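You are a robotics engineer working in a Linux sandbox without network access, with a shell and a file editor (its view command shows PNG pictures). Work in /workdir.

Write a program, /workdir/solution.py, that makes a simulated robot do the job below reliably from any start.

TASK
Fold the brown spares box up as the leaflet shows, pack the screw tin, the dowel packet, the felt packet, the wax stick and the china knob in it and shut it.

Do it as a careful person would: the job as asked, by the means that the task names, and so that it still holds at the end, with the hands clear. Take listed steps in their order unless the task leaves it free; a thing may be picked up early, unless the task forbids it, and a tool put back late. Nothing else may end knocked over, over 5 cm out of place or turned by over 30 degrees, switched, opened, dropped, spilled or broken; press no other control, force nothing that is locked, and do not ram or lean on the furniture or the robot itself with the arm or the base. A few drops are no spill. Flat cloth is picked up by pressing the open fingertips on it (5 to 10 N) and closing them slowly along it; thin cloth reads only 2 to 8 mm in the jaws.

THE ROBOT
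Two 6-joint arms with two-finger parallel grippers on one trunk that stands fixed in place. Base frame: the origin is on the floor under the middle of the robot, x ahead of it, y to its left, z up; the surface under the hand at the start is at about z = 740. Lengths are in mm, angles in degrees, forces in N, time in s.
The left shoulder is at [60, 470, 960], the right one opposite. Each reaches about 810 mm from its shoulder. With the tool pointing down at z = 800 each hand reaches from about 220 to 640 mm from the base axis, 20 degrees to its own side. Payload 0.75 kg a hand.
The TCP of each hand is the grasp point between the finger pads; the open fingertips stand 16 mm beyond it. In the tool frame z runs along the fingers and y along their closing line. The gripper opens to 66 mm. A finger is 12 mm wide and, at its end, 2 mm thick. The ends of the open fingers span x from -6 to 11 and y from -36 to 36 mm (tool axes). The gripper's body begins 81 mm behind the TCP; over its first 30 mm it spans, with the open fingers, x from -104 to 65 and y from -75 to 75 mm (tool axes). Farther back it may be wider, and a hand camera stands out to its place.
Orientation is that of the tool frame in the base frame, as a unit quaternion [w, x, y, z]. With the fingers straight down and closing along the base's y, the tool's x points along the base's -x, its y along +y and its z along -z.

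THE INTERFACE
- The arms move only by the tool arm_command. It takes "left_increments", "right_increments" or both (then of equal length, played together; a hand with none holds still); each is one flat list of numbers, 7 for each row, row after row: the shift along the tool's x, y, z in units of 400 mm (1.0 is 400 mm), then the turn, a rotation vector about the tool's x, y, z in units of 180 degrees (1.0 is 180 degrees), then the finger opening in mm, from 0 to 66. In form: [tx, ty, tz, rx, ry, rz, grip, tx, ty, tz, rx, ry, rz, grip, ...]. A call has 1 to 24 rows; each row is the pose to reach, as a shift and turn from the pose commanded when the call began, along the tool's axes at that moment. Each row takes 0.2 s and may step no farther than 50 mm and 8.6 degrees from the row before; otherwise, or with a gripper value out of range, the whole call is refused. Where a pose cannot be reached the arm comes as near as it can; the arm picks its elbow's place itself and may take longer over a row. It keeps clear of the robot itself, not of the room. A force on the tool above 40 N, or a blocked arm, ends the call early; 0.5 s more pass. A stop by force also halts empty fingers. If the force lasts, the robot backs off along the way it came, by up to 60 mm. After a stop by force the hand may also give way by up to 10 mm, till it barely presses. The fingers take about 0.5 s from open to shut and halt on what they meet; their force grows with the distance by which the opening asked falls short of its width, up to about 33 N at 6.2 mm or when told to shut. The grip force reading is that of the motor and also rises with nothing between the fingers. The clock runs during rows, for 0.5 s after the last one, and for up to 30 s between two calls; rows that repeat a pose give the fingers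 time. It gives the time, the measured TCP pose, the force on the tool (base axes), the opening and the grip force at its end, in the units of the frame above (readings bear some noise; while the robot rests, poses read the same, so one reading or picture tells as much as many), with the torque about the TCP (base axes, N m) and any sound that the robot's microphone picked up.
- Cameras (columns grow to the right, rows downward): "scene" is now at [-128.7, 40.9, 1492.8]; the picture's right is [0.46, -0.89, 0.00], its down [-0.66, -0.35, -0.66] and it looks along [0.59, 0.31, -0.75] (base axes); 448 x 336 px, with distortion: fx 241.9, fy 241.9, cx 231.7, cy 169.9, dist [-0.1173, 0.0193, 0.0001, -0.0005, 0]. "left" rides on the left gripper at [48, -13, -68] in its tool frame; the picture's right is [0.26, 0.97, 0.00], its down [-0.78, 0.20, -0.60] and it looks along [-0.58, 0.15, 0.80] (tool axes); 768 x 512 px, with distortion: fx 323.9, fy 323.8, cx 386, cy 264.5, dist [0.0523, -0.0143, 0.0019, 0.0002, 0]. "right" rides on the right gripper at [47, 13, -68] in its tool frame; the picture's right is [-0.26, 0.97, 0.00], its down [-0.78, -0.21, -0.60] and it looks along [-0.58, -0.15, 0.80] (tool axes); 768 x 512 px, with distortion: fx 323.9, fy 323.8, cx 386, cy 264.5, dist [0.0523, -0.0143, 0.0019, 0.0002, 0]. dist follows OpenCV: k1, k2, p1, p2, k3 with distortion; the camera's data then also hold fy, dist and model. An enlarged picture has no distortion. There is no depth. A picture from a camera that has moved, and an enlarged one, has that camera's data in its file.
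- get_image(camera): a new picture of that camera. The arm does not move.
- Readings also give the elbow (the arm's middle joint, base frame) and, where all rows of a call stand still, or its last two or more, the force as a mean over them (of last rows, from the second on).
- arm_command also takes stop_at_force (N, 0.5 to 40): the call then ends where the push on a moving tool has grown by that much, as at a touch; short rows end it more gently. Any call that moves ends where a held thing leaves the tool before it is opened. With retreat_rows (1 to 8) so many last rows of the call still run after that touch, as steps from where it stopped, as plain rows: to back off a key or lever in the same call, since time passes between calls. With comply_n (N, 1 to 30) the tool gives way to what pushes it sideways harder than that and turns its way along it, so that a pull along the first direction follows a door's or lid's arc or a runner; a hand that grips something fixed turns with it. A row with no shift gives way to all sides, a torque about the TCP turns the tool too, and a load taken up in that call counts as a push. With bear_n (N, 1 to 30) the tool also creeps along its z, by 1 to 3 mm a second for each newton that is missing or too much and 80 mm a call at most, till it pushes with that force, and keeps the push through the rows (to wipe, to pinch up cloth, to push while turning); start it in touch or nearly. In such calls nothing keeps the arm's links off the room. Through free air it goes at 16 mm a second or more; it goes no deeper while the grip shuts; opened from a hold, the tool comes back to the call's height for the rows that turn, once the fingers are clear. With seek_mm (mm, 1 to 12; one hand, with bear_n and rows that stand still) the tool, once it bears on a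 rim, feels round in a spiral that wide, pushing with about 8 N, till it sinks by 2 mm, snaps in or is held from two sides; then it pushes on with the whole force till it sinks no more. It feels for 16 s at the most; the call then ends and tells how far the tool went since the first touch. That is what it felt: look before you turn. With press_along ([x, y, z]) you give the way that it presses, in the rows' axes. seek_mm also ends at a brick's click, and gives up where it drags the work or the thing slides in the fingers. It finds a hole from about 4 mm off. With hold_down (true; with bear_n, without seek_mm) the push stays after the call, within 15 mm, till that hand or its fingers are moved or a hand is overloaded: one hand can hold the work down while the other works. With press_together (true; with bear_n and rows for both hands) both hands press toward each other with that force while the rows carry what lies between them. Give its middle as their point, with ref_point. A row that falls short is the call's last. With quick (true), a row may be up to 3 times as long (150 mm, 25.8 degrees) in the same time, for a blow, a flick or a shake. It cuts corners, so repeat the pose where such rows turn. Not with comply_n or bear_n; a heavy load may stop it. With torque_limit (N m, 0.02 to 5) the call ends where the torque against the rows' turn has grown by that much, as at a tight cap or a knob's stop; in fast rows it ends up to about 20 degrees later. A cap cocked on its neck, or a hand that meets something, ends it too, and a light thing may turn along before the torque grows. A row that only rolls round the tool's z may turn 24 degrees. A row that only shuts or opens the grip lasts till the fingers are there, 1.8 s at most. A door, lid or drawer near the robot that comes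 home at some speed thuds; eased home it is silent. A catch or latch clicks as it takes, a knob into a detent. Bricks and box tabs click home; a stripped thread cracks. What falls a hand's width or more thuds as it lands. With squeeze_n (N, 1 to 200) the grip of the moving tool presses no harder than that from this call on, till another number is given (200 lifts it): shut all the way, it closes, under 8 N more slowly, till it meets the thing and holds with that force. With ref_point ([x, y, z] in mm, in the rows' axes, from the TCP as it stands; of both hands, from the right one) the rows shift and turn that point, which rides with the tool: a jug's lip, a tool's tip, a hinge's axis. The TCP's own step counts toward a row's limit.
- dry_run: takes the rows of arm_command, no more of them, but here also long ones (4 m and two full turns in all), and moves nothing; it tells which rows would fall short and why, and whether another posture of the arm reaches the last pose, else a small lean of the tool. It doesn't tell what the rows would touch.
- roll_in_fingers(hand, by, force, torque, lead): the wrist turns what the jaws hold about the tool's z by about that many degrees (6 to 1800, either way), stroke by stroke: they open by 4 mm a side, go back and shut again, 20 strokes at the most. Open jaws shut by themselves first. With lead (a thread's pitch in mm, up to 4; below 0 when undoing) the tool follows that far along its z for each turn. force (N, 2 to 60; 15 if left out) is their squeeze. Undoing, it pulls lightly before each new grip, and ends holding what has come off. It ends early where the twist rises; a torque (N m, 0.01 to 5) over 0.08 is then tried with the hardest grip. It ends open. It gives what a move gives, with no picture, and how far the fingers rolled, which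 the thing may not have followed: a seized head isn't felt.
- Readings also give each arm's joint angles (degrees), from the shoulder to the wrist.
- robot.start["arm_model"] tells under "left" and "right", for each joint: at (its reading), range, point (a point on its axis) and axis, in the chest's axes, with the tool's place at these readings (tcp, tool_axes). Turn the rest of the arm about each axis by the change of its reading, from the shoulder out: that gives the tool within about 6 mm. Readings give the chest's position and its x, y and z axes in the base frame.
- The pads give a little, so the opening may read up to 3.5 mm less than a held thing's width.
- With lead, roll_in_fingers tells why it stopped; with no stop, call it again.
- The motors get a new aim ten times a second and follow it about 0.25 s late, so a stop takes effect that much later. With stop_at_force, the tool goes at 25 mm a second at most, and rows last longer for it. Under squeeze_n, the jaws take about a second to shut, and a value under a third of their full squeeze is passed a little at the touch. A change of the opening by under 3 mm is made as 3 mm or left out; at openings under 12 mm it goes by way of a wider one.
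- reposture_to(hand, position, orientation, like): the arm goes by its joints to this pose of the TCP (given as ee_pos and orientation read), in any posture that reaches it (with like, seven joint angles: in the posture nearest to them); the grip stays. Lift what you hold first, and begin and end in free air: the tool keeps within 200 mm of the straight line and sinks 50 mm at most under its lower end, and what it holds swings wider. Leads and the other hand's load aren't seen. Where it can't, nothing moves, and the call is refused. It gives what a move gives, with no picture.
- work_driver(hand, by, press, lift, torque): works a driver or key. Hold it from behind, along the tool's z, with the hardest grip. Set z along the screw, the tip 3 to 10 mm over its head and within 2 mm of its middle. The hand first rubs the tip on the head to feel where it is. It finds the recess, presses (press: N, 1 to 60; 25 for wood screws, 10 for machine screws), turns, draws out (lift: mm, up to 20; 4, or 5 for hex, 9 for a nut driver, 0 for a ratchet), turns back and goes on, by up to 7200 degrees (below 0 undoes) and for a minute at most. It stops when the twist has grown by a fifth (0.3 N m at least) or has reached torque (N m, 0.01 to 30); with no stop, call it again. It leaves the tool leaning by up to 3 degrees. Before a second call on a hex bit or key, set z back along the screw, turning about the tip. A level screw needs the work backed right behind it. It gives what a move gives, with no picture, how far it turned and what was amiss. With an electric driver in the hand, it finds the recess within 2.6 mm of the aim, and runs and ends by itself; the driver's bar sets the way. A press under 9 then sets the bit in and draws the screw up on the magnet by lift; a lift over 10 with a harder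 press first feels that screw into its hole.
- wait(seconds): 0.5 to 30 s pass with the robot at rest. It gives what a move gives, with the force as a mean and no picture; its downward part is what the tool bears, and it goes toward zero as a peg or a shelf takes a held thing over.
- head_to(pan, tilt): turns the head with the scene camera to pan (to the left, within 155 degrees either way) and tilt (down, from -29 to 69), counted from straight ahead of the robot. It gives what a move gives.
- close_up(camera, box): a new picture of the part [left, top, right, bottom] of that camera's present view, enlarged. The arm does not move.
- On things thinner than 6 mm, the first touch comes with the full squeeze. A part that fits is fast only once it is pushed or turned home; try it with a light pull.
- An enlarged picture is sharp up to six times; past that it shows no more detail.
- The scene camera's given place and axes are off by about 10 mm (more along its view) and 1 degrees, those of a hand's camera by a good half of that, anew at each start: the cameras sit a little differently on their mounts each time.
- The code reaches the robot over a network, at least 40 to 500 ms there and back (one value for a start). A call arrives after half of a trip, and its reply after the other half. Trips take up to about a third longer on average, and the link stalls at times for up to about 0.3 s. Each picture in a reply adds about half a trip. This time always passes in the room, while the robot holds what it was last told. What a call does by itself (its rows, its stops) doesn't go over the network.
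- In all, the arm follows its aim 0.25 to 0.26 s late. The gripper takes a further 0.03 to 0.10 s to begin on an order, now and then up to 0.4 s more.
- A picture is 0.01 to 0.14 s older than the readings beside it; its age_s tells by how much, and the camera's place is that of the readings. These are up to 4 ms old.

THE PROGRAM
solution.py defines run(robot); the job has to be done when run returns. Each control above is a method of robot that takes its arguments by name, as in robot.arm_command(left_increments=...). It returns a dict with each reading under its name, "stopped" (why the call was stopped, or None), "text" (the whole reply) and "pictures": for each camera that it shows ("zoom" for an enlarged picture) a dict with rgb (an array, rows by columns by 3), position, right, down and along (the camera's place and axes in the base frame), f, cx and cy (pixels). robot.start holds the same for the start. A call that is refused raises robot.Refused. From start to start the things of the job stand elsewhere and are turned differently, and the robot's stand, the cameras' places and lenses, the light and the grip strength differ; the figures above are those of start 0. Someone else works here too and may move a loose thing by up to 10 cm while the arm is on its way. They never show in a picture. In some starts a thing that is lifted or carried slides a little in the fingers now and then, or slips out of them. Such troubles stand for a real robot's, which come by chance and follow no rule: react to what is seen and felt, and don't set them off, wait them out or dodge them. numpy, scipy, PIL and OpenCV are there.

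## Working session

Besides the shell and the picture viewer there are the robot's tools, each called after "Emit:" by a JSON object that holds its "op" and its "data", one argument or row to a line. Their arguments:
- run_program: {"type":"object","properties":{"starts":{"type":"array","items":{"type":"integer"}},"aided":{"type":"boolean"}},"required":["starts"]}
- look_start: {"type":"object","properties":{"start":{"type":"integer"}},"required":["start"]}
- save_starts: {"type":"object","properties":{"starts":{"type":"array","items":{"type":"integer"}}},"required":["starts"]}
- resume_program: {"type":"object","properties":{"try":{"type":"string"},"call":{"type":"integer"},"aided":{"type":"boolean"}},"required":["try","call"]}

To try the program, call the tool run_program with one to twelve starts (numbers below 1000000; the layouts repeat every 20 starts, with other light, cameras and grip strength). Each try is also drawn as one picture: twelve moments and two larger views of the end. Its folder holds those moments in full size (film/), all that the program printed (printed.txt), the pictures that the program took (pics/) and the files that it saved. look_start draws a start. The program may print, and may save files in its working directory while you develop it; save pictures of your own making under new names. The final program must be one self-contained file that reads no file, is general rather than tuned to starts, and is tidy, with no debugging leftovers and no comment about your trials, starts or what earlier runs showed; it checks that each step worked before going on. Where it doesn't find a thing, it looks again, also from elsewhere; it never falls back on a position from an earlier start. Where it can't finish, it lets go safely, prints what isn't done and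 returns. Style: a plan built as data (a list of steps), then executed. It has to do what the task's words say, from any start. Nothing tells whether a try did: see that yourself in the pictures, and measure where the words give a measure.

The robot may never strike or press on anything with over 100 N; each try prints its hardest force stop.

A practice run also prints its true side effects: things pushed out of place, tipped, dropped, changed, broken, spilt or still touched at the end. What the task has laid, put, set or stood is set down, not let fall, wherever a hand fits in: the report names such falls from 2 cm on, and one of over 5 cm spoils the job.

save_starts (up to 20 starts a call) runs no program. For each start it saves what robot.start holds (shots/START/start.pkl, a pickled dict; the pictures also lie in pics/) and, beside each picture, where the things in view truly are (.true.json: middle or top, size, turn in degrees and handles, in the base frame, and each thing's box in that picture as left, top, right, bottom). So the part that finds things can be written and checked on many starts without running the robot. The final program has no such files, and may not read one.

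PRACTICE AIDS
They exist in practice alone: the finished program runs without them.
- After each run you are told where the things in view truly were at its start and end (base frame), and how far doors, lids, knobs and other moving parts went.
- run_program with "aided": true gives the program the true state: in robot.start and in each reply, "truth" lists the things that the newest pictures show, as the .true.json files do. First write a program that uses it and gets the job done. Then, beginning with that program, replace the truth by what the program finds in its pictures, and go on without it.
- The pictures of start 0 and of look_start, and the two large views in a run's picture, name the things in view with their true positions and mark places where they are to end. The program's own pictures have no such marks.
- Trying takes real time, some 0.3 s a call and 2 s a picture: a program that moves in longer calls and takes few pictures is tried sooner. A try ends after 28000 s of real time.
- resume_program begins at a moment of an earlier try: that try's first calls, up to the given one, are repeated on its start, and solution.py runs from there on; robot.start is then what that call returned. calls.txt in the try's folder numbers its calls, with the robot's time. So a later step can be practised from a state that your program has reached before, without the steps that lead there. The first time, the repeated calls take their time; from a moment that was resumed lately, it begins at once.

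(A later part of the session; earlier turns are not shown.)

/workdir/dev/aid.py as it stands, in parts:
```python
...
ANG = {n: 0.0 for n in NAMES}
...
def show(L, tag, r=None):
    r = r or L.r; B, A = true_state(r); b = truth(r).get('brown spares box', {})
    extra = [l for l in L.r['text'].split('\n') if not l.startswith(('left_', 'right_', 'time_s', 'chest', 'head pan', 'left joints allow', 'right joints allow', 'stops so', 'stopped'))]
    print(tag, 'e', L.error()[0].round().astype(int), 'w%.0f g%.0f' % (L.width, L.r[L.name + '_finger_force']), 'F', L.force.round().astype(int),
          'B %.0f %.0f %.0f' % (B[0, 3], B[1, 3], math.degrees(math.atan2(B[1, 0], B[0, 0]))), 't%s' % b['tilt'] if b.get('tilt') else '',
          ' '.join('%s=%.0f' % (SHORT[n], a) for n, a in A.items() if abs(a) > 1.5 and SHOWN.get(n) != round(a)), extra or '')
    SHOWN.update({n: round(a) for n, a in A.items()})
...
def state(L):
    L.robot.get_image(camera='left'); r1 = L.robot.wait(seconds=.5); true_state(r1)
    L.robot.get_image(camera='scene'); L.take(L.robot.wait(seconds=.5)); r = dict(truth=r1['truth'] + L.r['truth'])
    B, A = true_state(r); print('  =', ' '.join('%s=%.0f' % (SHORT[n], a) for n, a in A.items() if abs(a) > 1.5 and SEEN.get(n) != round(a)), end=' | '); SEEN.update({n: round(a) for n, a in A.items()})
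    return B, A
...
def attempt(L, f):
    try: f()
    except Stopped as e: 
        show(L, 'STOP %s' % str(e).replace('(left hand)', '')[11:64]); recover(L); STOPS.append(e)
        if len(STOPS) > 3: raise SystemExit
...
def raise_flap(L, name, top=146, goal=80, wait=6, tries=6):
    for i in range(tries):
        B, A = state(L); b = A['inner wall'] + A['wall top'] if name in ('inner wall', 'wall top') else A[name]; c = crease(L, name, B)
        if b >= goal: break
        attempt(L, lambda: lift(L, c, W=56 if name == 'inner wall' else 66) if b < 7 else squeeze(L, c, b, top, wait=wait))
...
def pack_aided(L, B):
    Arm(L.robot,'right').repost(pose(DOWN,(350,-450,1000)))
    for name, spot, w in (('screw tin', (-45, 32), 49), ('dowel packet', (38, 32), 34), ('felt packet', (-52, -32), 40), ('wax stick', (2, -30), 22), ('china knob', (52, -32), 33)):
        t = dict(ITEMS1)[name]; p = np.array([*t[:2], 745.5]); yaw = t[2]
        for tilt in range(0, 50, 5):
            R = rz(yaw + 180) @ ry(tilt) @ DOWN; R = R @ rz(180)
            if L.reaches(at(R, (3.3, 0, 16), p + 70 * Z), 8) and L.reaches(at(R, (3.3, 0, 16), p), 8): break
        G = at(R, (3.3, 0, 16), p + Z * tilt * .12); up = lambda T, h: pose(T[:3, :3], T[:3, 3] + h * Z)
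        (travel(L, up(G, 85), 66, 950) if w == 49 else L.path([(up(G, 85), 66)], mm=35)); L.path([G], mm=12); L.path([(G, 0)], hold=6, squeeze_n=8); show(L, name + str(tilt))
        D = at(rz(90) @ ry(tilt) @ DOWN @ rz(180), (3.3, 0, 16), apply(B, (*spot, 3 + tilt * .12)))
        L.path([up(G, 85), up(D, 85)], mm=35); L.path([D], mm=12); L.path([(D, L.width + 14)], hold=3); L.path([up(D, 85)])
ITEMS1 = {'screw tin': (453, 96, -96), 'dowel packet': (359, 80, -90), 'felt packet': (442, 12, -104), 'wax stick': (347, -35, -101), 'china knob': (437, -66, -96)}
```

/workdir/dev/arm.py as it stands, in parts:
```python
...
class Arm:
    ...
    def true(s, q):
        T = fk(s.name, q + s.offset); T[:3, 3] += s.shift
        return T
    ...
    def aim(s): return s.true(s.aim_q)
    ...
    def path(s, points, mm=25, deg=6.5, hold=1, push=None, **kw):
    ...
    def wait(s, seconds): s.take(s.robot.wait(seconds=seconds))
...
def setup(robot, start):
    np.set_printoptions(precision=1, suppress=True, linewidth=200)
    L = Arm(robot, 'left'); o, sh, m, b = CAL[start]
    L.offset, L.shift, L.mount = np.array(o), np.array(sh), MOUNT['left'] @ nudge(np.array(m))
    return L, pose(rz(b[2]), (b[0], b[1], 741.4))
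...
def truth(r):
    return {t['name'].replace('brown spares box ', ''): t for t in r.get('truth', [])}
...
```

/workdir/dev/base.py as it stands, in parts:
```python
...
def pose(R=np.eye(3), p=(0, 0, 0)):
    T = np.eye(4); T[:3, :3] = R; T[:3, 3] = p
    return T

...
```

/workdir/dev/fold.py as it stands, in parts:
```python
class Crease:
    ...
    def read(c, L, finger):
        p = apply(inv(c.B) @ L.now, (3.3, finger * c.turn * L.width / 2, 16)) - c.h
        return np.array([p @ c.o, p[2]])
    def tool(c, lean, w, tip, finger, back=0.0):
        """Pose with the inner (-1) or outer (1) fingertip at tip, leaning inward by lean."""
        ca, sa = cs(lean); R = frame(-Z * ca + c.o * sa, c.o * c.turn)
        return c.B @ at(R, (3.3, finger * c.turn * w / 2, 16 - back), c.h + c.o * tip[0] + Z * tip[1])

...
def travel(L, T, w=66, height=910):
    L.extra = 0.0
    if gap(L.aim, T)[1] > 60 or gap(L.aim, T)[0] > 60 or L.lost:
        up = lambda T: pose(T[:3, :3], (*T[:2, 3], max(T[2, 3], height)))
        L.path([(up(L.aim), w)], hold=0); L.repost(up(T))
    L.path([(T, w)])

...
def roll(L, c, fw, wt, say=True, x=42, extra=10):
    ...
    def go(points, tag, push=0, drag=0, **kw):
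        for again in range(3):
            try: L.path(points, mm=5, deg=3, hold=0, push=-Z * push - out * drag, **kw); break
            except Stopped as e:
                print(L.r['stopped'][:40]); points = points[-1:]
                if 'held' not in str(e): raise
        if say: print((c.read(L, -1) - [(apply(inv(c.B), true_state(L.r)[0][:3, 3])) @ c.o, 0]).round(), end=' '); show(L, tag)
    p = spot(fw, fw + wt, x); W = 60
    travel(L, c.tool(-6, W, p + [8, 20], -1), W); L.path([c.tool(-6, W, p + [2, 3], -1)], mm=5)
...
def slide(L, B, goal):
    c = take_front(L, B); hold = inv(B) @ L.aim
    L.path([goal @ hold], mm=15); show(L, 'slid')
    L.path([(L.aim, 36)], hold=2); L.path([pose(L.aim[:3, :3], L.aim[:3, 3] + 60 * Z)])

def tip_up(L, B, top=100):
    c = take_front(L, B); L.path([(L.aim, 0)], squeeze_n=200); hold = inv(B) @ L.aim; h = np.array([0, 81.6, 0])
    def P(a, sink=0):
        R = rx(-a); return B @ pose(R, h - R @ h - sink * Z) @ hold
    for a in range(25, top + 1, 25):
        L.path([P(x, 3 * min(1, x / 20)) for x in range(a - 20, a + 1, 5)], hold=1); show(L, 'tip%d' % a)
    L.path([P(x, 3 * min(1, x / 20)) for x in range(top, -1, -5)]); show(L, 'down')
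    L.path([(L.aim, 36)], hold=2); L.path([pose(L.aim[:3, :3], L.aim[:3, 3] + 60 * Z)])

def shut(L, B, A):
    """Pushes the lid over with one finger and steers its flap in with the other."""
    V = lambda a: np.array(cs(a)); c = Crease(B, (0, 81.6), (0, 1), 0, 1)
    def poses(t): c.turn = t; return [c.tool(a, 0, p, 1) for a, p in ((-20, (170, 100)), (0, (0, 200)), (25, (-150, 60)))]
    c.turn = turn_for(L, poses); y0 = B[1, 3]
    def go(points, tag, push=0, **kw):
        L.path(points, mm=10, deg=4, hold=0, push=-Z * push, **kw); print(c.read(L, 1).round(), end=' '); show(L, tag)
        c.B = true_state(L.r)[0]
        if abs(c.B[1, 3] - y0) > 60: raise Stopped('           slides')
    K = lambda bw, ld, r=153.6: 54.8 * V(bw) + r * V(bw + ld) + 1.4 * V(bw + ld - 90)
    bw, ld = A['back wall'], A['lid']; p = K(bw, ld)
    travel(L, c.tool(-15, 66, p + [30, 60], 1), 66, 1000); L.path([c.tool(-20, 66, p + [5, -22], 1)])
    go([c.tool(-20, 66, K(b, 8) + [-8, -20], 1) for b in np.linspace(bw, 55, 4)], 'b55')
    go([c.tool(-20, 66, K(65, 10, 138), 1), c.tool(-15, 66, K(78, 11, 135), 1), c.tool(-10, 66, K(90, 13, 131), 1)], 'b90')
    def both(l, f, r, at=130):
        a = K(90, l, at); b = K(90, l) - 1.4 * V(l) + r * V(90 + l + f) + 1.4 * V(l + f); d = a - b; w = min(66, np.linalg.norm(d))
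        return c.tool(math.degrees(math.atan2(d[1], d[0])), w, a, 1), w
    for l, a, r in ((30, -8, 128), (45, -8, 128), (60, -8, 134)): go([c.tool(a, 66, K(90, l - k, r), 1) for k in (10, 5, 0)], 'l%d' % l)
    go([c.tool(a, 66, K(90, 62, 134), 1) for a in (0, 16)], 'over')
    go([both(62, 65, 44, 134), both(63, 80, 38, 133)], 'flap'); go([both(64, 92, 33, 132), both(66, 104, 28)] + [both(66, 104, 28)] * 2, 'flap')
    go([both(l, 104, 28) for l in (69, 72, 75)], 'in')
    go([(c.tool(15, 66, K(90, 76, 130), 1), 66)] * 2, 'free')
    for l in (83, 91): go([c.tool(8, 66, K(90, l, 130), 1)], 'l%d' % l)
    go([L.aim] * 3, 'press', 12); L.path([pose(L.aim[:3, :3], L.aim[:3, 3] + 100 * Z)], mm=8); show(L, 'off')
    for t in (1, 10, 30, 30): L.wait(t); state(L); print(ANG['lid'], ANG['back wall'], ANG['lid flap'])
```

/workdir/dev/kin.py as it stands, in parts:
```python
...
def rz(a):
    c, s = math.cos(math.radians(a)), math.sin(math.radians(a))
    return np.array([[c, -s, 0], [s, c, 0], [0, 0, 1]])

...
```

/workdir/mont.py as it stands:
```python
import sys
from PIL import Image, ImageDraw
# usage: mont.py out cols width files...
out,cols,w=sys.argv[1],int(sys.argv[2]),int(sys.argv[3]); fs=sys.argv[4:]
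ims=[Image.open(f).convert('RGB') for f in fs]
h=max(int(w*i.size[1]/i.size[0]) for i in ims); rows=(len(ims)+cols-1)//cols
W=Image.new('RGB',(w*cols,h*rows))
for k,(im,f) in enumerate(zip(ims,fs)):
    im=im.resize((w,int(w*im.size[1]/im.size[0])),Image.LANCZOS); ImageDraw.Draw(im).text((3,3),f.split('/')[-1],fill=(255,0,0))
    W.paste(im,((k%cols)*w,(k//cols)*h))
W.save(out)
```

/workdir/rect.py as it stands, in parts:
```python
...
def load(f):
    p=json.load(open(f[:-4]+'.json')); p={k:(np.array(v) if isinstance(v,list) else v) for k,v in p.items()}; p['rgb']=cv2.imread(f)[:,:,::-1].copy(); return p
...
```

View /workdir/start0/pics/000_scene.png

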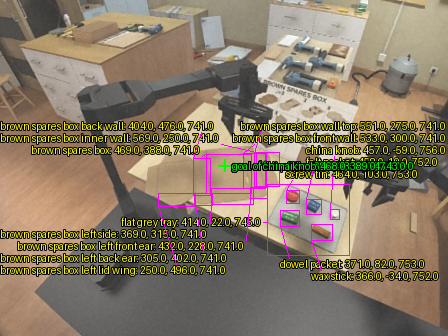

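```bash
cd /workdir; sed -n 805,822p runs/079_start1/calls.txt | cut -c1-140; head -3 runs/079_start1/calls.txt | cut -c1-200; ls pics v | head -50; cat shots/1/pics/000_scene.true.json | python3 -c "
import json,sys
for t in json.load(sys.stdin): print(t)" | cut -c1-420
```

```text
805 1313.5 s arm_command
806 1317.6 s arm_command
807 1320.1 s arm_command
808 1321.7 s arm_command
809 1323.4 s arm_command
810 1326.7 s arm_command
811 1329.1 s arm_command
812 1333.4 s arm_command
813 1337.7 s arm_command
814 1340.6 s arm_command
815 1342.3 s arm_command
816 1344.0 s arm_command
817 1344.1 s get_image
818 1345.3 s wait
819 1345.5 s get_image
820 1346.7 s wait
821 1348.8 s arm_command
822 1350.6 s reposture_to
1 0.1 s get_image
2 1.4 s wait
3 1.5 s get_image
pics:

v:
leaf.png
m.png
m2.png
s.png
scenes0.png
scenes1.png
time_s
things
```

```bash
cd /workdir; python3 -c "
import json
for t in json.load(open('shots/1/pics/000_scene.true.json'))['things']:
    if 'lid' in t['name'] or 'tin' in t['name'] or 'goal' in t['name'] or t['name']=='brown spares box' or 'tray' in t['name']: print(t)" | cut -c1-520
python3 - <<'E'
import re
s=open('/workdir/dev/fold.py').read()
i=s.index("    go([c.tool(-20, 66, K(65, 10, 138), 1)")
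s=s[:i]+'''    go([c.tool(-20, 66, K(65, 10, 138), 1), c.tool(-15, 66, K(78, 11, 137), 1), c.tool(-10, 66, K(90, 13, 136), 1)], 'b90', squeeze_n=200)
    def both(l, f, r, at=130):
        a = K(90, l, at); b = K(90, l) - 1.4 * V(l) + r * V(90 + l + f) + 1.4 * V(l + f); d = a - b; w = min(66, np.linalg.norm(d))
        return c.tool(math.degrees(math.atan2(d[1], d[0])), w, a, 1), w
    for l, a, r in ((30, -4, 136), (45, 2, 136), (60, 14, 136)): go([c.tool(a, 66, K(90, l - k, r), 1) for k in (10, 5, 0)], 'l%d' % l)
    go([c.tool(a, 66, K(90, 62, 136), 1) for a in (16, 22)], 'over')
    go([both(62, 65, 40, 135), both(63, 80, 36, 134)], 'flap'); go([both(64, 92, 33, 133), both(66, 106, 28, 132)] + [both(66, 106, 28, 132)] * 2, 'flap')
    go([both(l, 106, 28, 132) for l in (69, 72, 76)], 'in')
    go([(c.tool(15, 66, K(90, 77, 132), 1), 66)] * 2, 'free')
    for l in (83, 91): go([c.tool(8, 66, K(90, l, 132), 1)], 'l%d' % l)
    go([L.aim] * 3, 'press', 12); L.path([pose(L.aim[:3, :3], L.aim[:3, 3] + 100 * Z)], mm=8); show(L, 'off')
    for t in (1, 10, 30, 30): L.wait(t); state(L); print(ANG['lid'], ANG['back wall'], ANG['lid flap'])
'''
open('/workdir/dev/fold.py','w').write(s)
E
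cat > dev/e1.py <<'E'
def run(robot):
    L,B=setup(robot,1); L.lost=True; ANG.update({'front wall':89.5,'wall top':85,'inner wall':94})
    B,A=state(L); attempt(L,lambda:shut(L,B,A))
E
./b.sh base.py kin.py vis.py box.py arm.py aid.py fold.py e1.py
```

```text
{'name': 'brown spares box', 'centre': [451.0, 396.0, 741.0], 'size': [193.0, 163.0, 3.0], 'yaw': 6.0, 'tilt': 0, 'foot_top_z': [740.0, 743.0], 'box': [170, 92, 217, 129]}
{'name': 'screw tin', 'centre': [453.0, 96.0, 753.0], 'size': [49.0, 49.0, 19.0], 'yaw': -96.0, 'tilt': 0, 'foot_top_z': [744.0, 763.0], 'box': [253, 118, 265, 129]}
{'name': 'flat grey tray', 'centre': [399.0, 18.0, 745.0], 'size': [250.0, 200.0, 10.0], 'yaw': -96.0, 'tilt': 0, 'foot_top_z': [740.0, 750.0], 'box': [237, 113, 308, 169]}
```

Emit:
{"op": "resume_program", "data": {
  "try": "079_start1",
  "call": 816,
  "aided": true
}}

```text
start 1: the program ran to its end; ended at 1375 s after 16 calls; force stops 0; side effects: none; picture: runs/080_start1/film.png
truly, at the start (base frame, mm): brown spares box middle [451.0, 396.0, 741.0], turned 6.0 degrees; screw tin middle [453.0, 96.0, 753.0], turned -96.0 degrees; brown spares box inside top [451.0, 397.0, 743.0], turned 6.0 degrees; dowel packet middle [359.0, 80.0, 753.0], turned -90.0 degrees; felt packet middle [442.0, 12.0, 752.0], turned -104.0 degrees; wax stick middle [347.0, -35.0, 752.0], turned -101.0 degrees; china knob middle [437.0, -66.0, 756.0], turned -96.0 degrees; flat grey tray middle [399.0, 18.0, 745.0], turned -96.0 degrees; brown spares box inner wall middle [469.0, 226.0, 741.0], turned to -0.0 degrees (shut 90.0, open 0.0); brown spares box left front ear middle [339.0, 276.0, 741.0], turned to -0.0 degrees (shut 90.0, open 0.0); brown spares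 box wall top middle [466.0, 256.0, 741.0], turned to -0.0 degrees (shut 90.0, open 0.0); brown spares box left side middle [328.0, 383.0, 741.0], turned to 0.0 degrees (shut 90.0, open 0.0); brown spares box front wall middle [463.0, 287.0, 741.0], turned to -0.0 degrees (shut 90.0, open 0.0); brown spares box left back ear middle [317.0, 490.0, 741.0], turned to 0.0 degrees (shut 90.0, open 0.0)
truly, at the end (base frame, mm): brown spares box middle [442.0, 387.0, 741.0], turned 2.0 degrees; screw tin middle [439.0, 419.0, 753.0], turned -92.0 degrees; brown spares box inside top [442.0, 388.0, 743.0], turned 2.0 degrees; dowel packet middle [486.0, 420.0, 752.0], turned -89.0 degrees; felt packet middle [422.0, 68.0, 752.0], turned -101.0 degrees; wax stick middle [450.0, 349.0, 751.0], turned -86.0 degrees; china knob middle [503.0, 359.0, 755.0], turned -80.0 degrees; brown spares box wall top middle [444.0, 308.0, 797.0], turned to 88.9 degrees (shut 90.0, open 0.0); brown spares box front wall middle [444.0, 305.0, 769.0], turned to 89.5 degrees (shut 90.0, open 0.0); brown spares box inner wall middle [444.0, 312.0, 770.0], turned to 90.4 degrees (shut 90.0, open 0.0); brown spares box right front ear middle [512.0, 310.0, 769.0], turned to 89.6 degrees (shut 90.0, open 0.0); brown spares box left front ear middle [377.0, 306.0, 769.0], turned to 89.6 degrees (shut 90.0, open 0.0); brown spares box right side middle [538.0, 390.0, 769.0], turned to 89.1 degrees (shut 90.0, open 0.0); brown spares box left side middle [345.0, 383.0, 769.0], turned to 89.1 degrees (shut 90.0, open 0.0); brown spares box lid flap middle [437.0, 537.0, 946.0], turned to 46.0 degrees (shut 90.0, open 0.0); brown spares box right lid wing middle [530.0, 512.0, 861.0], turned to 87.7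 degrees (shut 90.0, open 0.0)
truly, parts that move: brown spares box inner wall turns from 90 (shut) to 0 (open) degrees: -0 at the start, -0 to 94.2 on the way, 90.4 at the end; brown spares box left front ear turns from 90 (shut) to 0 (open) degrees: -0 at the start, -0 to 89.6 on the way, 89.6 at the end; brown spares box wall top turns from 90 (shut) to 0 (open) degrees: -0 at the start, -0 to 90.6 on the way, 88.9 at the end; brown spares box left side turns from 90 (shut) to 0 (open) degrees: 0 at the start, 0 to 90 on the way, 89.1 at the end; brown spares box front wall turns from 90 (shut) to 0 (open) degrees: -0 at the start, -0 to 90.5 on the way, 89.5 at the end; brown spares box left back ear turns from 90 (shut) to 0 (open) degrees: 0 at the start, 0 to 90.7 on the way, 89.5 at the end; brown spares box right side turns from 90 (shut) to 0 (open) degrees: 89.7 at the start, 89 to 89.7 on the way, 89.1 at the end; brown spares box right back ear turns from 90 (shut) to 0 (open) degrees: 79.2 at the start, 79.2 to 90.2 on the way, 89.5 at the end
  = ls=89 rs=89 lfe=90 rfe=90 rbe=82 fw=90 wt=89 iw=90 bw=26 | [ 95. 161.] b55 e [0 1 0] w66 g0 F [ 3  2 -1] B 438 392 -1  ls=89 rs=89 lfe=90 rfe=90 lbe=87 rbe=87 fw=90 wt=89 iw=90 bw=54 ld=9 llw=86 rlw=88 lf=52 
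[-28. 189.] b90 e [0 1 1] w66 g1 F [2 1 0] B 438 392 -1  lbe=90 rbe=90 fw=89 bw=89 ld=14 
[-65. 174.] l30 e [0 1 0] w66 g0 F [0 1 2] B 440 387 -0  fw=90 bw=90 ld=27 
[-94. 153.] l45 e [1 1 1] w66 g0 F [-3  1  1] B 442 379 0  ld=42 
[-117.  125.] l60 e [1 0 1] w66 g0 F [-3  3  1] B 443 371 1  bw=91 ld=58 llw=87 
[-119.  121.] over e [0 1 1] w66 g0 F [-2  2  1] B 442 368 2  ld=61 
STOP row 5 : the held thing left the tool; the commanded p e [0 0 0] w44 g1 F [ 2 -3  2] B 442 382 2  bw=85 ld=71 llw=88 lf=30
```

```bash
cd /workdir; ls runs/080_start1/film; python3 mont.py v/m.png 3 448 $(ls runs/080_start1/film/*.png | tail -6); cat runs/080_start1/calls.txt | tail -18
```

```text
00_903s.png
01_952s.png
02_1003s.png
03_1003s.png
04_1056s.png
05_1112s.png
06_1173s.png
07_1235s.png
08_1301s.png
09_1301s.png
10_1345s.png
11_1375s.png
815 1342.3 s arm_command
816 1344.0 s arm_command
817 1344.1 s get_image
818 1345.3 s wait
819 1345.5 s get_image
820 1346.7 s wait
821 1348.9 s arm_command
822 1350.7 s reposture_to
823 1352.3 s arm_command
824 1354.0 s arm_command
825 1357.8 s arm_command
826 1361.5 s arm_command
827 1363.4 s arm_command
828 1365.2 s arm_command
829 1367.5 s arm_command
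830 1369.0 s arm_command
831 1371.1 s arm_command
832 1374.8 s arm_command
```

View /workdir/v/m.png

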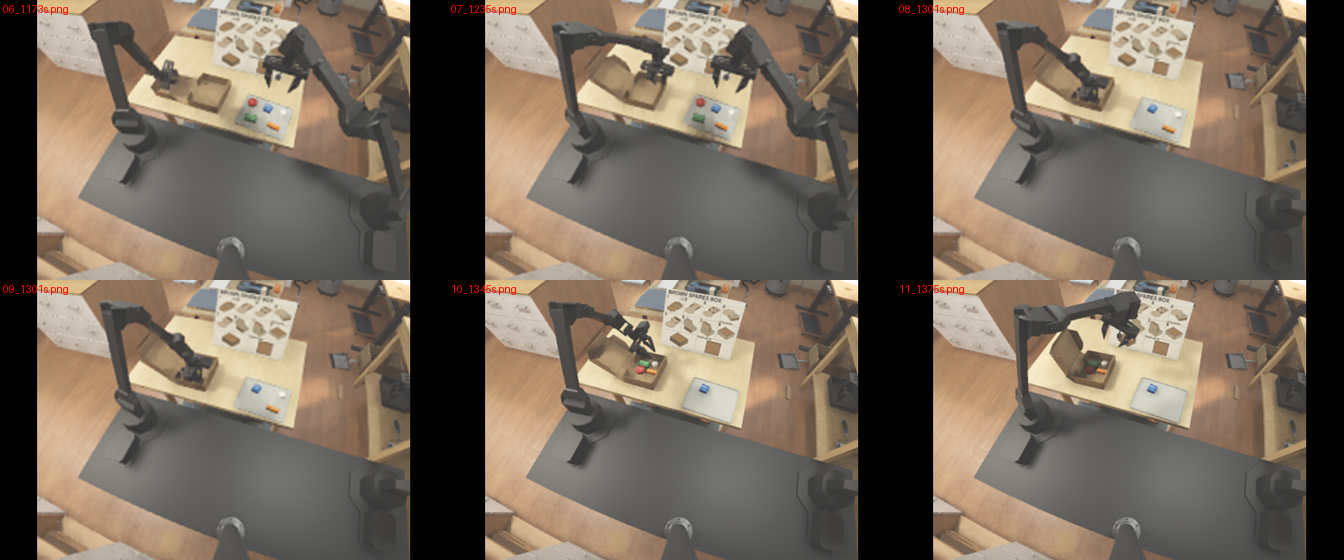

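```bash
cd /workdir; python3 - <<'E'
s=open('/workdir/dev/fold.py').read()
i=s.index("    for l, a, r in ((30, -4, 136)"); j=s.index("    go([both(l, 106, 28, 132)")
s=s[:i]+'''    for l, a, r in ((30, -8, 138), (45, -8, 138)): go([c.tool(a, 66, K(90, l - k, r), 1) for k in (10, 5, 0)], 'l%d' % l)
    go([(c.tool(-12, 66, K(90, 55, 136), 1), 66), both(58, 25, 36, 134), both(60, 40, 34, 133)], 'over')
    for l, f in ((61, 55), (62, 70), (63, 85), (65, 97), (66, 106)): go([both(l, f - 7, 33, 132), both(l, f, 33, 132)], 'f%d' % f)
'''+s[j:].replace('106, 28, 132','106, 33, 132')
s=s.replace('''        L.path(points, mm=10, deg=4, hold=0, push=-Z * push, **kw); print(c.read(L, 1).round(), end=' '); show(L, tag)
''','''        for again in range(3):
            try: L.path(points, mm=10, deg=4, hold=0, push=-Z * push, **kw); break
            except Stopped as e:
                print('held', end=' '); points = points[-1:]
                if 'held' not in str(e): raise
        print(c.read(L, 1).round(), end=' '); show(L, tag)
''')
open('/workdir/dev/fold.py','w').write(s)
E
./b.sh base.py kin.py vis.py box.py arm.py aid.py fold.py e1.py
```

```text
(no output)
```

Emit:
{"op": "resume_program", "data": {
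  "try": "079_start1",
  "call": 816,
  "aided": true
}}

```text
start 1: the program ran to its end; ended at 1471 s after 44 calls; force stops 0; side effects: spares flap is still touched; picture: runs/081_start1/film.png
truly, at the start (base frame, mm): brown spares box middle [451.0, 396.0, 741.0], turned 6.0 degrees; screw tin middle [453.0, 96.0, 753.0], turned -96.0 degrees; brown spares box inside top [451.0, 397.0, 743.0], turned 6.0 degrees; dowel packet middle [359.0, 80.0, 753.0], turned -90.0 degrees; felt packet middle [442.0, 12.0, 752.0], turned -104.0 degrees; wax stick middle [347.0, -35.0, 752.0], turned -101.0 degrees; china knob middle [437.0, -66.0, 756.0], turned -96.0 degrees; flat grey tray middle [399.0, 18.0, 745.0], turned -96.0 degrees; brown spares box inner wall middle [469.0, 226.0, 741.0], turned to -0.0 degrees (shut 90.0, open 0.0); brown spares box left front ear middle [339.0, 276.0, 741.0], turned to -0.0 degrees (shut 90.0, open 0.0); brown spares box wall top middle [466.0, 256.0, 741.0], turned to -0.0 degrees (shut 90.0, open 0.0); brown spares box left side middle [328.0, 383.0, 741.0], turned to 0.0 degrees (shut 90.0, open 0.0); brown spares box front wall middle [463.0, 287.0, 741.0], turned to -0.0 degrees (shut 90.0, open 0.0); brown spares box left back ear middle [317.0, 490.0, 741.0], turned to 0.0 degrees (shut 90.0, open 0.0)
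truly, at the end (base frame, mm): brown spares box middle [439.0, 402.0, 741.0], turned -1.0 degrees; screw tin middle [438.0, 435.0, 753.0], turned -95.0 degrees; brown spares box inside top [439.0, 404.0, 743.0], turned -1.0 degrees; dowel packet middle [485.0, 433.0, 752.0], turned -92.0 degrees; felt packet middle [422.0, 68.0, 752.0], turned -101.0 degrees; wax stick middle [445.0, 365.0, 751.0], turned -89.0 degrees; china knob middle [499.0, 371.0, 755.0], turned -83.0 degrees; brown spares box lid flap middle [438.0, 350.0, 902.0], turned to -4.5 degrees (shut 90.0, open 0.0); brown spares box wall top middle [438.0, 323.0, 796.0], turned to 91.3 degrees (shut 90.0, open 0.0); brown spares box lid middle [439.0, 429.0, 842.0], turned to 60.7 degrees (shut 90.0, open 0.0); brown spares box front wall middle [438.0, 320.0, 769.0], turned to 89.5 degrees (shut 90.0, open 0.0); brown spares box inner wall middle [438.0, 327.0, 769.0], turned to 88.0 degrees (shut 90.0, open 0.0); brown spares box right lid wing middle [532.0, 412.0, 827.0], turned to 87.9 degrees (shut 90.0, open 0.0); brown spares box left lid wing middle [346.0, 415.0, 827.0], turned to 87.4 degrees (shut 90.0, open 0.0); brown spares box right side middle [536.0, 400.0, 769.0], turned to 89.3 degrees (shut 90.0, open 0.0); brown spares box left side middle [342.0, 403.0, 769.0], turned to 89.3 degrees (shut 90.0, open 0.0)
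truly, parts that move: brown spares box inner wall turns from 90 (shut) to 0 (open) degrees: -0 at the start, -0 to 90.4 on the way, 88 at the end; brown spares box left front ear turns from 90 (shut) to 0 (open) degrees: -0 at the start, -0 to 89.6 on the way, 89.6 at the end; brown spares box wall top turns from 90 (shut) to 0 (open) degrees: -0 at the start, -0 to 91.3 on the way, 91.3 at the end; brown spares box left side turns from 90 (shut) to 0 (open) degrees: 0 at the start, 0 to 89.3 on the way, 89.3 at the end; brown spares box front wall turns from 90 (shut) to 0 (open) degrees: -0 at the start, -0 to 89.5 on the way, 89.5 at the end; brown spares box left back ear turns from 90 (shut) to 0 (open) degrees: 0 at the start, 0 to 89.5 on the way, 89.5 at the end; brown spares box right side turns from 90 (shut) to 0 (open) degrees: 89 at the start, 89 to 89.3 on the way, 89.3 at the end; brown spares box right front ear turns from 90 (shut) to 0 (open) degrees: 89.6 at the start, 89.6 to 89.6 on the way, 89.6 at the end
  = ls=89 rs=89 lfe=90 rfe=90 lbe=85 rbe=82 fw=90 wt=89 iw=90 bw=26 ld=5 rlw=88 | [ 95. 162.] b55 e [1 1 1] w66 g0 F [ 3  2 -1] B 439 392 -1  ls=89 rs=89 lfe=90 rfe=90 lbe=87 rbe=87 fw=90 wt=89 iw=90 bw=54 ld=8 llw=86 rlw=88 lf=52 
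[-28. 188.] b90 e [1 1 1] w66 g1 F [3 1 1] B 439 392 -1  lbe=90 rbe=90 bw=89 ld=14 
[-66. 175.] l30 e [1 1 0] w66 g0 F [0 2 1] B 439 387 -0  bw=90 ld=27 
[-96. 154.] l45 e [1 0 1] w66 g0 F [0 0 3] B 440 379 0  ld=42 
[-116.  123.] over e [ 0 -1  1] w52 g0 F [-3  2  1] B 440 369 1  bw=91 ld=58 llw=87 
[-115.  121.] f55 e [0 0 1] w49 g0 F [-3  1  0] B 440 368 1  ld=60 lf=55 
[-117.  119.] f70 e [ 1 -1  1] w46 g0 F [-2  0  1] B 440 368 1  ld=63 lf=65 
[-118.  118.] f85 e [ 1 -2  2] w43 g0 F [-3  2  1] B 440 368 1  bw=86 ld=70 lf=69 
[-120.  113.] f97 e [ 0 -1  1] w40 g0 F [-3  2  2] B 439 375 1  ld=72 llw=88 lf=70 
[-122.  111.] f106 e [ 0 -2  1] w36 g0 F [-3  2  1] B 439 388 0  bw=85 ld=74 
[-129.   90.] in e [ 0 -2  2] w36 g0 F [-3  1  1] B 439 402 -1  bw=86 ld=82 lf=69 
[-129.   87.] free e [1 0 1] w66 g0 F [ 3 -2 -1] B 439 402 -1  ld=80 lf=53 
[-131.   74.] l83 e [0 0 2] w66 g0 F [ 3 -2  0] B 439 402 -1  bw=87 ld=85 
[-132.   59.] l91 e [2 0 6] w66 g0 F [-2  0 11] B 439 402 -1  ld=91 lf=3 
[-132.   56.] press e [2 0 3] w66 g0 F [ 3  0 15] B 439 402 -1  wt=91 iw=88 ld=92 lf=-28 
off e [ 0 -2  0] w66 g0 F [-2  1 -2] B 439 402 -1  bw=83 ld=62 llw=87 lf=-5 
  = lbe=90 rbe=90 wt=91 iw=88 bw=83 ld=62 llw=87 lf=-5 | 62.0 83.28509011903229 -4.7
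  = lf=-4 | 61.5 83.28509011903229 -4.5
  = ld=61 | 61.0 83.11154135891589 -4.5
  =  | 60.7 83.11154135891589 -4.5
```

```bash
cd /workdir; python3 - <<'E'
s=open('/workdir/dev/aid.py').read()
s=s.replace('''        (travel(L, up(G, 85), 66, 950) if w == 49 else L.path([(up(G, 85), 66)], mm=35)); L.path([G], mm=12)''','''        (travel(L, up(G, 85), 66, 950) if w == 49 else L.path([(up(G, 85), 66)], mm=35))
        t = truth(L.robot.get_image(camera='left')).get(name) or truth(L.robot.wait(seconds=.5))[name]; G[:2, 3] += np.array(t['centre'][:2]) - p[:2]
        L.path([up(G, 85)]); L.path([G], mm=12)''')
s=s.replace("; show(L, name + str(tilt))","; print(L.width, end=' ')")
open('/workdir/dev/aid.py','w').write(s)
s=open('/workdir/dev/fold.py').read()
s=s.replace("both(58, 25, 36, 134), both(60, 40, 34, 133)]","both(58, A['lid flap'] - 27, 36, 134), both(60, A['lid flap'] - 12, 34, 133)]")
s=s.replace("for l, f in ((61, 55), (62, 70), (63, 85), (65, 97), (66, 106))","for l, f in ((61, 75), (63, 85), (65, 97), (66, 106))")
s=s.replace("hold=1); show(L, 'tip%d' % a)","hold=1)")
open('/workdir/dev/fold.py','w').write(s)
E
cat > dev/e1.py <<'E'
def run(robot):
    L,B=setup(robot,1); L.lost=True; ANG.update({'front wall':89.5,'wall top':85,'inner wall':94})
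    raise_flap(L,'lid flap',122,65,wait=1,tries=1)
    B,A=state(L); attempt(L,lambda:slide(L,B,pose(rz(0),(430,390,741.5))))
    B,A=state(L); attempt(L,lambda:tip_up(L,B))
    B,A=state(L); attempt(L,lambda:pack_aided(L,B))
    B,A=state(L); attempt(L,lambda:shut(L,B,A))
E
./b.sh base.py kin.py vis.py box.py arm.py aid.py fold.py e1.py
```

```text
(no output)
```

Emit:
{"op": "resume_program", "data": {
  "try": "079_start1",
  "call": 746,
  "aided": true
}}

```text
start 1: the program ran to its end; ended at 1500 s after 142 calls; force stops 0; side effects: none; picture: runs/082_start1/film.png
truly, at the start (base frame, mm): brown spares box middle [451.0, 396.0, 741.0], turned 6.0 degrees; screw tin middle [453.0, 96.0, 753.0], turned -96.0 degrees; brown spares box inside top [451.0, 397.0, 743.0], turned 6.0 degrees; dowel packet middle [359.0, 80.0, 753.0], turned -90.0 degrees; felt packet middle [442.0, 12.0, 752.0], turned -104.0 degrees; wax stick middle [347.0, -35.0, 752.0], turned -101.0 degrees; china knob middle [437.0, -66.0, 756.0], turned -96.0 degrees; flat grey tray middle [399.0, 18.0, 745.0], turned -96.0 degrees; brown spares box inner wall middle [469.0, 226.0, 741.0], turned to -0.0 degrees (shut 90.0, open 0.0); brown spares box left front ear middle [339.0, 276.0, 741.0], turned to -0.0 degrees (shut 90.0, open 0.0); brown spares box wall top middle [466.0, 256.0, 741.0], turned to -0.0 degrees (shut 90.0, open 0.0); brown spares box left side middle [328.0, 383.0, 741.0], turned to 0.0 degrees (shut 90.0, open 0.0); brown spares box front wall middle [463.0, 287.0, 741.0], turned to -0.0 degrees (shut 90.0, open 0.0); brown spares box left back ear middle [317.0, 490.0, 741.0], turned to 0.0 degrees (shut 90.0, open 0.0)
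truly, at the end (base frame, mm): brown spares box wall top middle [432.0, 302.0, 797.0], turned to 89.2 degrees (shut 90.0, open 0.0); brown spares box front wall middle [432.0, 299.0, 769.0], turned to 89.5 degrees (shut 90.0, open 0.0); brown spares box lid flap middle [432.0, 310.0, 767.0], turned to 86.8 degrees (shut 90.0, open 0.0); brown spares box lid middle [438.0, 386.0, 793.0], turned to 93.2 degrees (shut 90.0, open 0.0); brown spares box right lid wing middle [530.0, 377.0, 772.0], turned to 88.1 degrees (shut 90.0, open 0.0); brown spares box right side middle [534.0, 374.0, 769.0], turned to 89.6 degrees (shut 90.0, open 0.0); brown spares box left lid wing middle [345.0, 390.0, 772.0], turned to 88.1 degrees (shut 90.0, open 0.0); brown spares box left side middle [341.0, 387.0, 769.0], turned to 89.6 degrees (shut 90.0, open 0.0); brown spares box back wall middle [443.0, 462.0, 769.0], turned to 89.3 degrees (shut 90.0, open 0.0); brown spares box left back ear middle [375.0, 463.0, 769.0], turned to 89.6 degrees (shut 90.0, open 0.0); flat grey tray middle [373.0, 22.0, 745.0], turned -95.0 degrees; box leaflet middle [765.0, 190.0, 873.0], turned -90.0 degrees
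truly, parts that move: brown spares box inner wall turns from 90 (shut) to 0 (open) degrees: -0 at the start, -0 to 94.2 on the way, 90.1 at the end; brown spares box left front ear turns from 90 (shut) to 0 (open) degrees: -0 at the start, -0 to 89.6 on the way, 89.6 at the end; brown spares box wall top turns from 90 (shut) to 0 (open) degrees: -0 at the start, -0 to 90.8 on the way, 89.2 at the end; brown spares box left side turns from 90 (shut) to 0 (open) degrees: 0 at the start, 0 to 90 on the way, 89.6 at the end; brown spares box front wall turns from 90 (shut) to 0 (open) degrees: -0 at the start, -0 to 90.5 on the way, 89.5 at the end; brown spares box left back ear turns from 90 (shut) to 0 (open) degrees: 0 at the start, 0 to 91 on the way, 89.6 at the end; brown spares box right side turns from 90 (shut) to 0 (open) degrees: 89.7 at the start, 89 to 89.7 on the way, 89.6 at the end; brown spares box right back ear turns from 90 (shut) to 0 (open) degrees: 79.2 at the start, 79.1 to 90.4 on the way, 89.5 at the end
  = rs=90 lbe=84 rbe=79 fw=90 wt=85 iw=94 llw=87 rlw=88 lf=52 | sq121 e [-1  2  1] w31 g0 F [ 1  5 19] B 434 321 -1  ls=90 rs=90 lbe=84 rbe=79 fw=90 wt=85 iw=94 llw=87 rlw=88 lf=126 
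  = ls=90 lf=70 | slid e [-1 -1  0] w9 g14 F [ 4 -2 -2] B 430 390 -0  wt=88 lf=70 
  = wt=88 | down e [1 0 3] w8 g22 F [-5  2  7] B 430 390 -0  rs=89 lbe=85 rbe=84 wt=89 bw=31 ld=6 
  = rs=89 lbe=85 rbe=84 wt=89 bw=31 ld=6 | 47.9 33.3 39.4 21.4 32.0   = ls=89 lfe=90 rfe=90 iw=90 bw=30 | [ 95. 161.] b55 e [1 1 0] w66 g0 F [ 3  2 -1] B 437 391 -4  ls=89 lfe=90 rfe=90 lbe=87 rbe=87 iw=90 bw=54 ld=9 llw=86 lf=69 
[-28. 188.] b90 e [1 2 1] w66 g1 F [3 1 1] B 437 391 -4  lbe=90 rbe=90 fw=89 bw=89 ld=14 
[-66. 177.] l30 e [1 2 2] w66 g0 F [1 1 2] B 437 388 -4  fw=90 bw=90 ld=27 
[-96. 153.] l45 e [1 0 0] w66 g1 F [0 1 2] B 437 387 -4  ld=44 
[-115.  124.] over e [1 0 1] w50 g0 F [-4  2  1] B 437 384 -4  ld=58 llw=87 
[-114.  121.] f75 e [1 0 1] w46 g0 F [-3  2  0] B 437 383 -4  bw=91 ld=60 lf=75 
[-118.  118.] f85 e [ 1 -1  2] w43 g0 F [-2  1  1] B 437 383 -4  ld=63 lf=80 
[-120.  114.] f97 e [ 0 -1  2] w40 g0 F [-3  1  1] B 437 383 -4  bw=88 ld=67 llw=88 lf=89 
[-121.  112.] f106 e [ 0 -2  2] w37 g1 F [-2  1  2] B 437 383 -4  bw=87 ld=70 lf=94 
[-129.   90.] in e [ 0 -1  2] w37 g0 F [-3  2  2] B 437 384 -4  bw=86 ld=79 
[-127.   87.] free e [0 1 1] w66 g1 F [ 3 -2  1] B 437 380 -4   
[-130.   73.] l83 e [1 0 1] w66 g0 F [ 3 -1  0] B 437 380 -4  bw=89 ld=83 lf=95 
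[-132.   56.] l91 e [1 0 2] w66 g0 F [0 0 4] B 438 380 -4  bw=90 ld=91 lf=89 
[-132.   51.] press e [-1  1 -3] w66 g1 F [ 2  0 10] B 437 380 -4  rs=90 ld=93 lf=87 
off e [ 0 -1  0] w66 g0 F [-1 -1 -2] B 437 380 -4   
  = ls=90 rs=90 lbe=90 rbe=90 bw=89 ld=93 llw=88 lf=87 | 93.2 89.3 86.8
  =  | 93.2 89.3 86.8
  =  | 93.2 89.3 86.8
  =  | 93.2 89.3 86.8
```

```bash
cd /workdir; ls runs/082_start1/pics | grep left.png; ls runs/007_start13/; python3 mont.py v/m.png 2 768 $(ls runs/082_start1/pics/*left.png | sed -n '2p;4p;6p;11p')
```

```text
815_left.png
834_left.png
846_left.png
862_left.png
870_left.png
879_left.png
888_left.png
898_left.png
907_left.png
915_left.png
939_left.png
944_left.png
949_left.png
954_left.png
calls.txt
film
film.png
log.pkl
pics
printed.txt
solution.py
```

View /workdir/v/m.png

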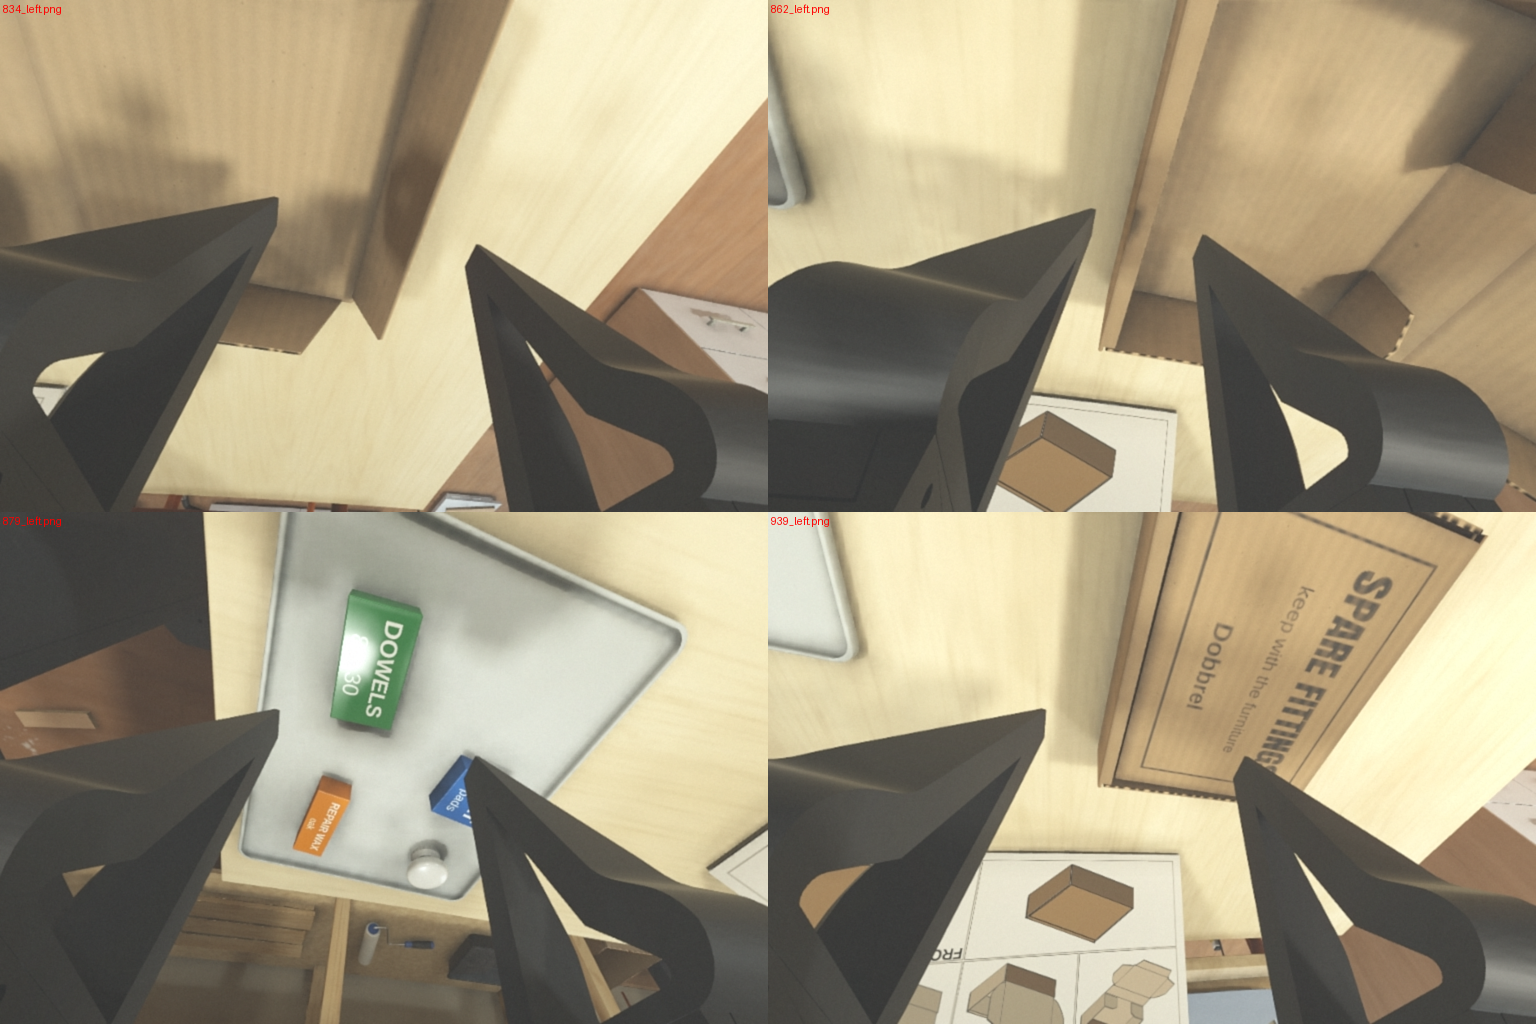

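```bash
cd /workdir; cat runs/007_start13/solution.py | tail -32; python3 - <<'E'
import pickle,cv2,numpy as np
log=pickle.load(open('runs/007_start13/log.pkl','rb'))
print(len(log))
im=[cv2.imdecode(log[i]['pic']['rgb'],1)[:,:,::-1] for i in (0,2,3,13)]
cv2.imwrite('v/m.png',cv2.resize(np.vstack([np.hstack(im[:2]),np.hstack(im[2:])]),None,fx=.7,fy=.7,interpolation=cv2.INTER_AREA))
E
```

```text
    return out[0] if near is None else min(out, key=lambda q: np.abs(q - near)[3:].sum())
import pickle
def run(robot):
    L=Hand(robot,'left'); R=Hand(robot,'right')
    b=[t for t in robot.start['truth'] if t['name']=='brown spares box'][0]
    B=pose(rz(b['yaw']),b['centre']); log=[]
    def shot(H):
        r=robot.get_image(camera=H.name); p=r['pictures'][H.name]
        log.append(dict(hand=H.name,cmd=H.cmd.copy(),r={k:v for k,v in r.items() if k not in('pictures','text')},pic={k:(v if k!='rgb' else cv2.imencode('.png',v)[1]) for k,v in p.items()}))
    L.repost(pose(ry(20)@frame(-Z,Y),(400,400,880)))
    for g in (66,45,25,10,0,66):
        L.go(L.cmd,g,hold=6); shot(L)
    R.repost(pose(frame(-Z,Y),(330,-60,900)))
    for g in (66,45,25,10,0,66):
        R.go(R.cmd,g,hold=6); shot(R)
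    R.repost(pose(frame(-Z,Y),(300,-300,1000)))
    rng=np.random.default_rng(int(b['centre'][0])); n=0
    while n<22:
        yaw=rng.choice([0,90,-90,150,-150])+rng.uniform(-15,15); az=rng.uniform(0,360)
        Rt=rot(rz(az)@X,rng.uniform(0,50))@rz(yaw)@frame(-Z,Y)
        look=Rt@unit([-.3,.05,.95])
        if look[2]>-0.6: continue
        tgt=apply(B,[rng.uniform(-60,60),rng.uniform(-60,160),0]); cam=tgt-look*rng.uniform(200,330)
        T=pose(Rt,cam-Rt@[47.4,-12.5,-68.4]); q=ik('left',T)
        if q is None or (q<Q_LOW+10).any() or (q>Q_HIGH-10).any() or abs(q[4])<25 or abs(q[3])>90: continue
        P=apply(T,[[x,y,z] for x in(-104,65) for y in(-75,75) for z in(-81,-150)]+[[0,0,16],[0,0,-200]])
        if P[:,2].min()<810 or P[:,0].max()>600 or P[:,0].min()<240: continue
        n+=1
        try: L.repost(T,like=[q[0],q[1],0,*q[2:]])
        except robot.Refused as e: print(e); continue
        L.go(T,hold=2); shot(L)
    pickle.dump(log,open('log.pkl','wb'))
34
```

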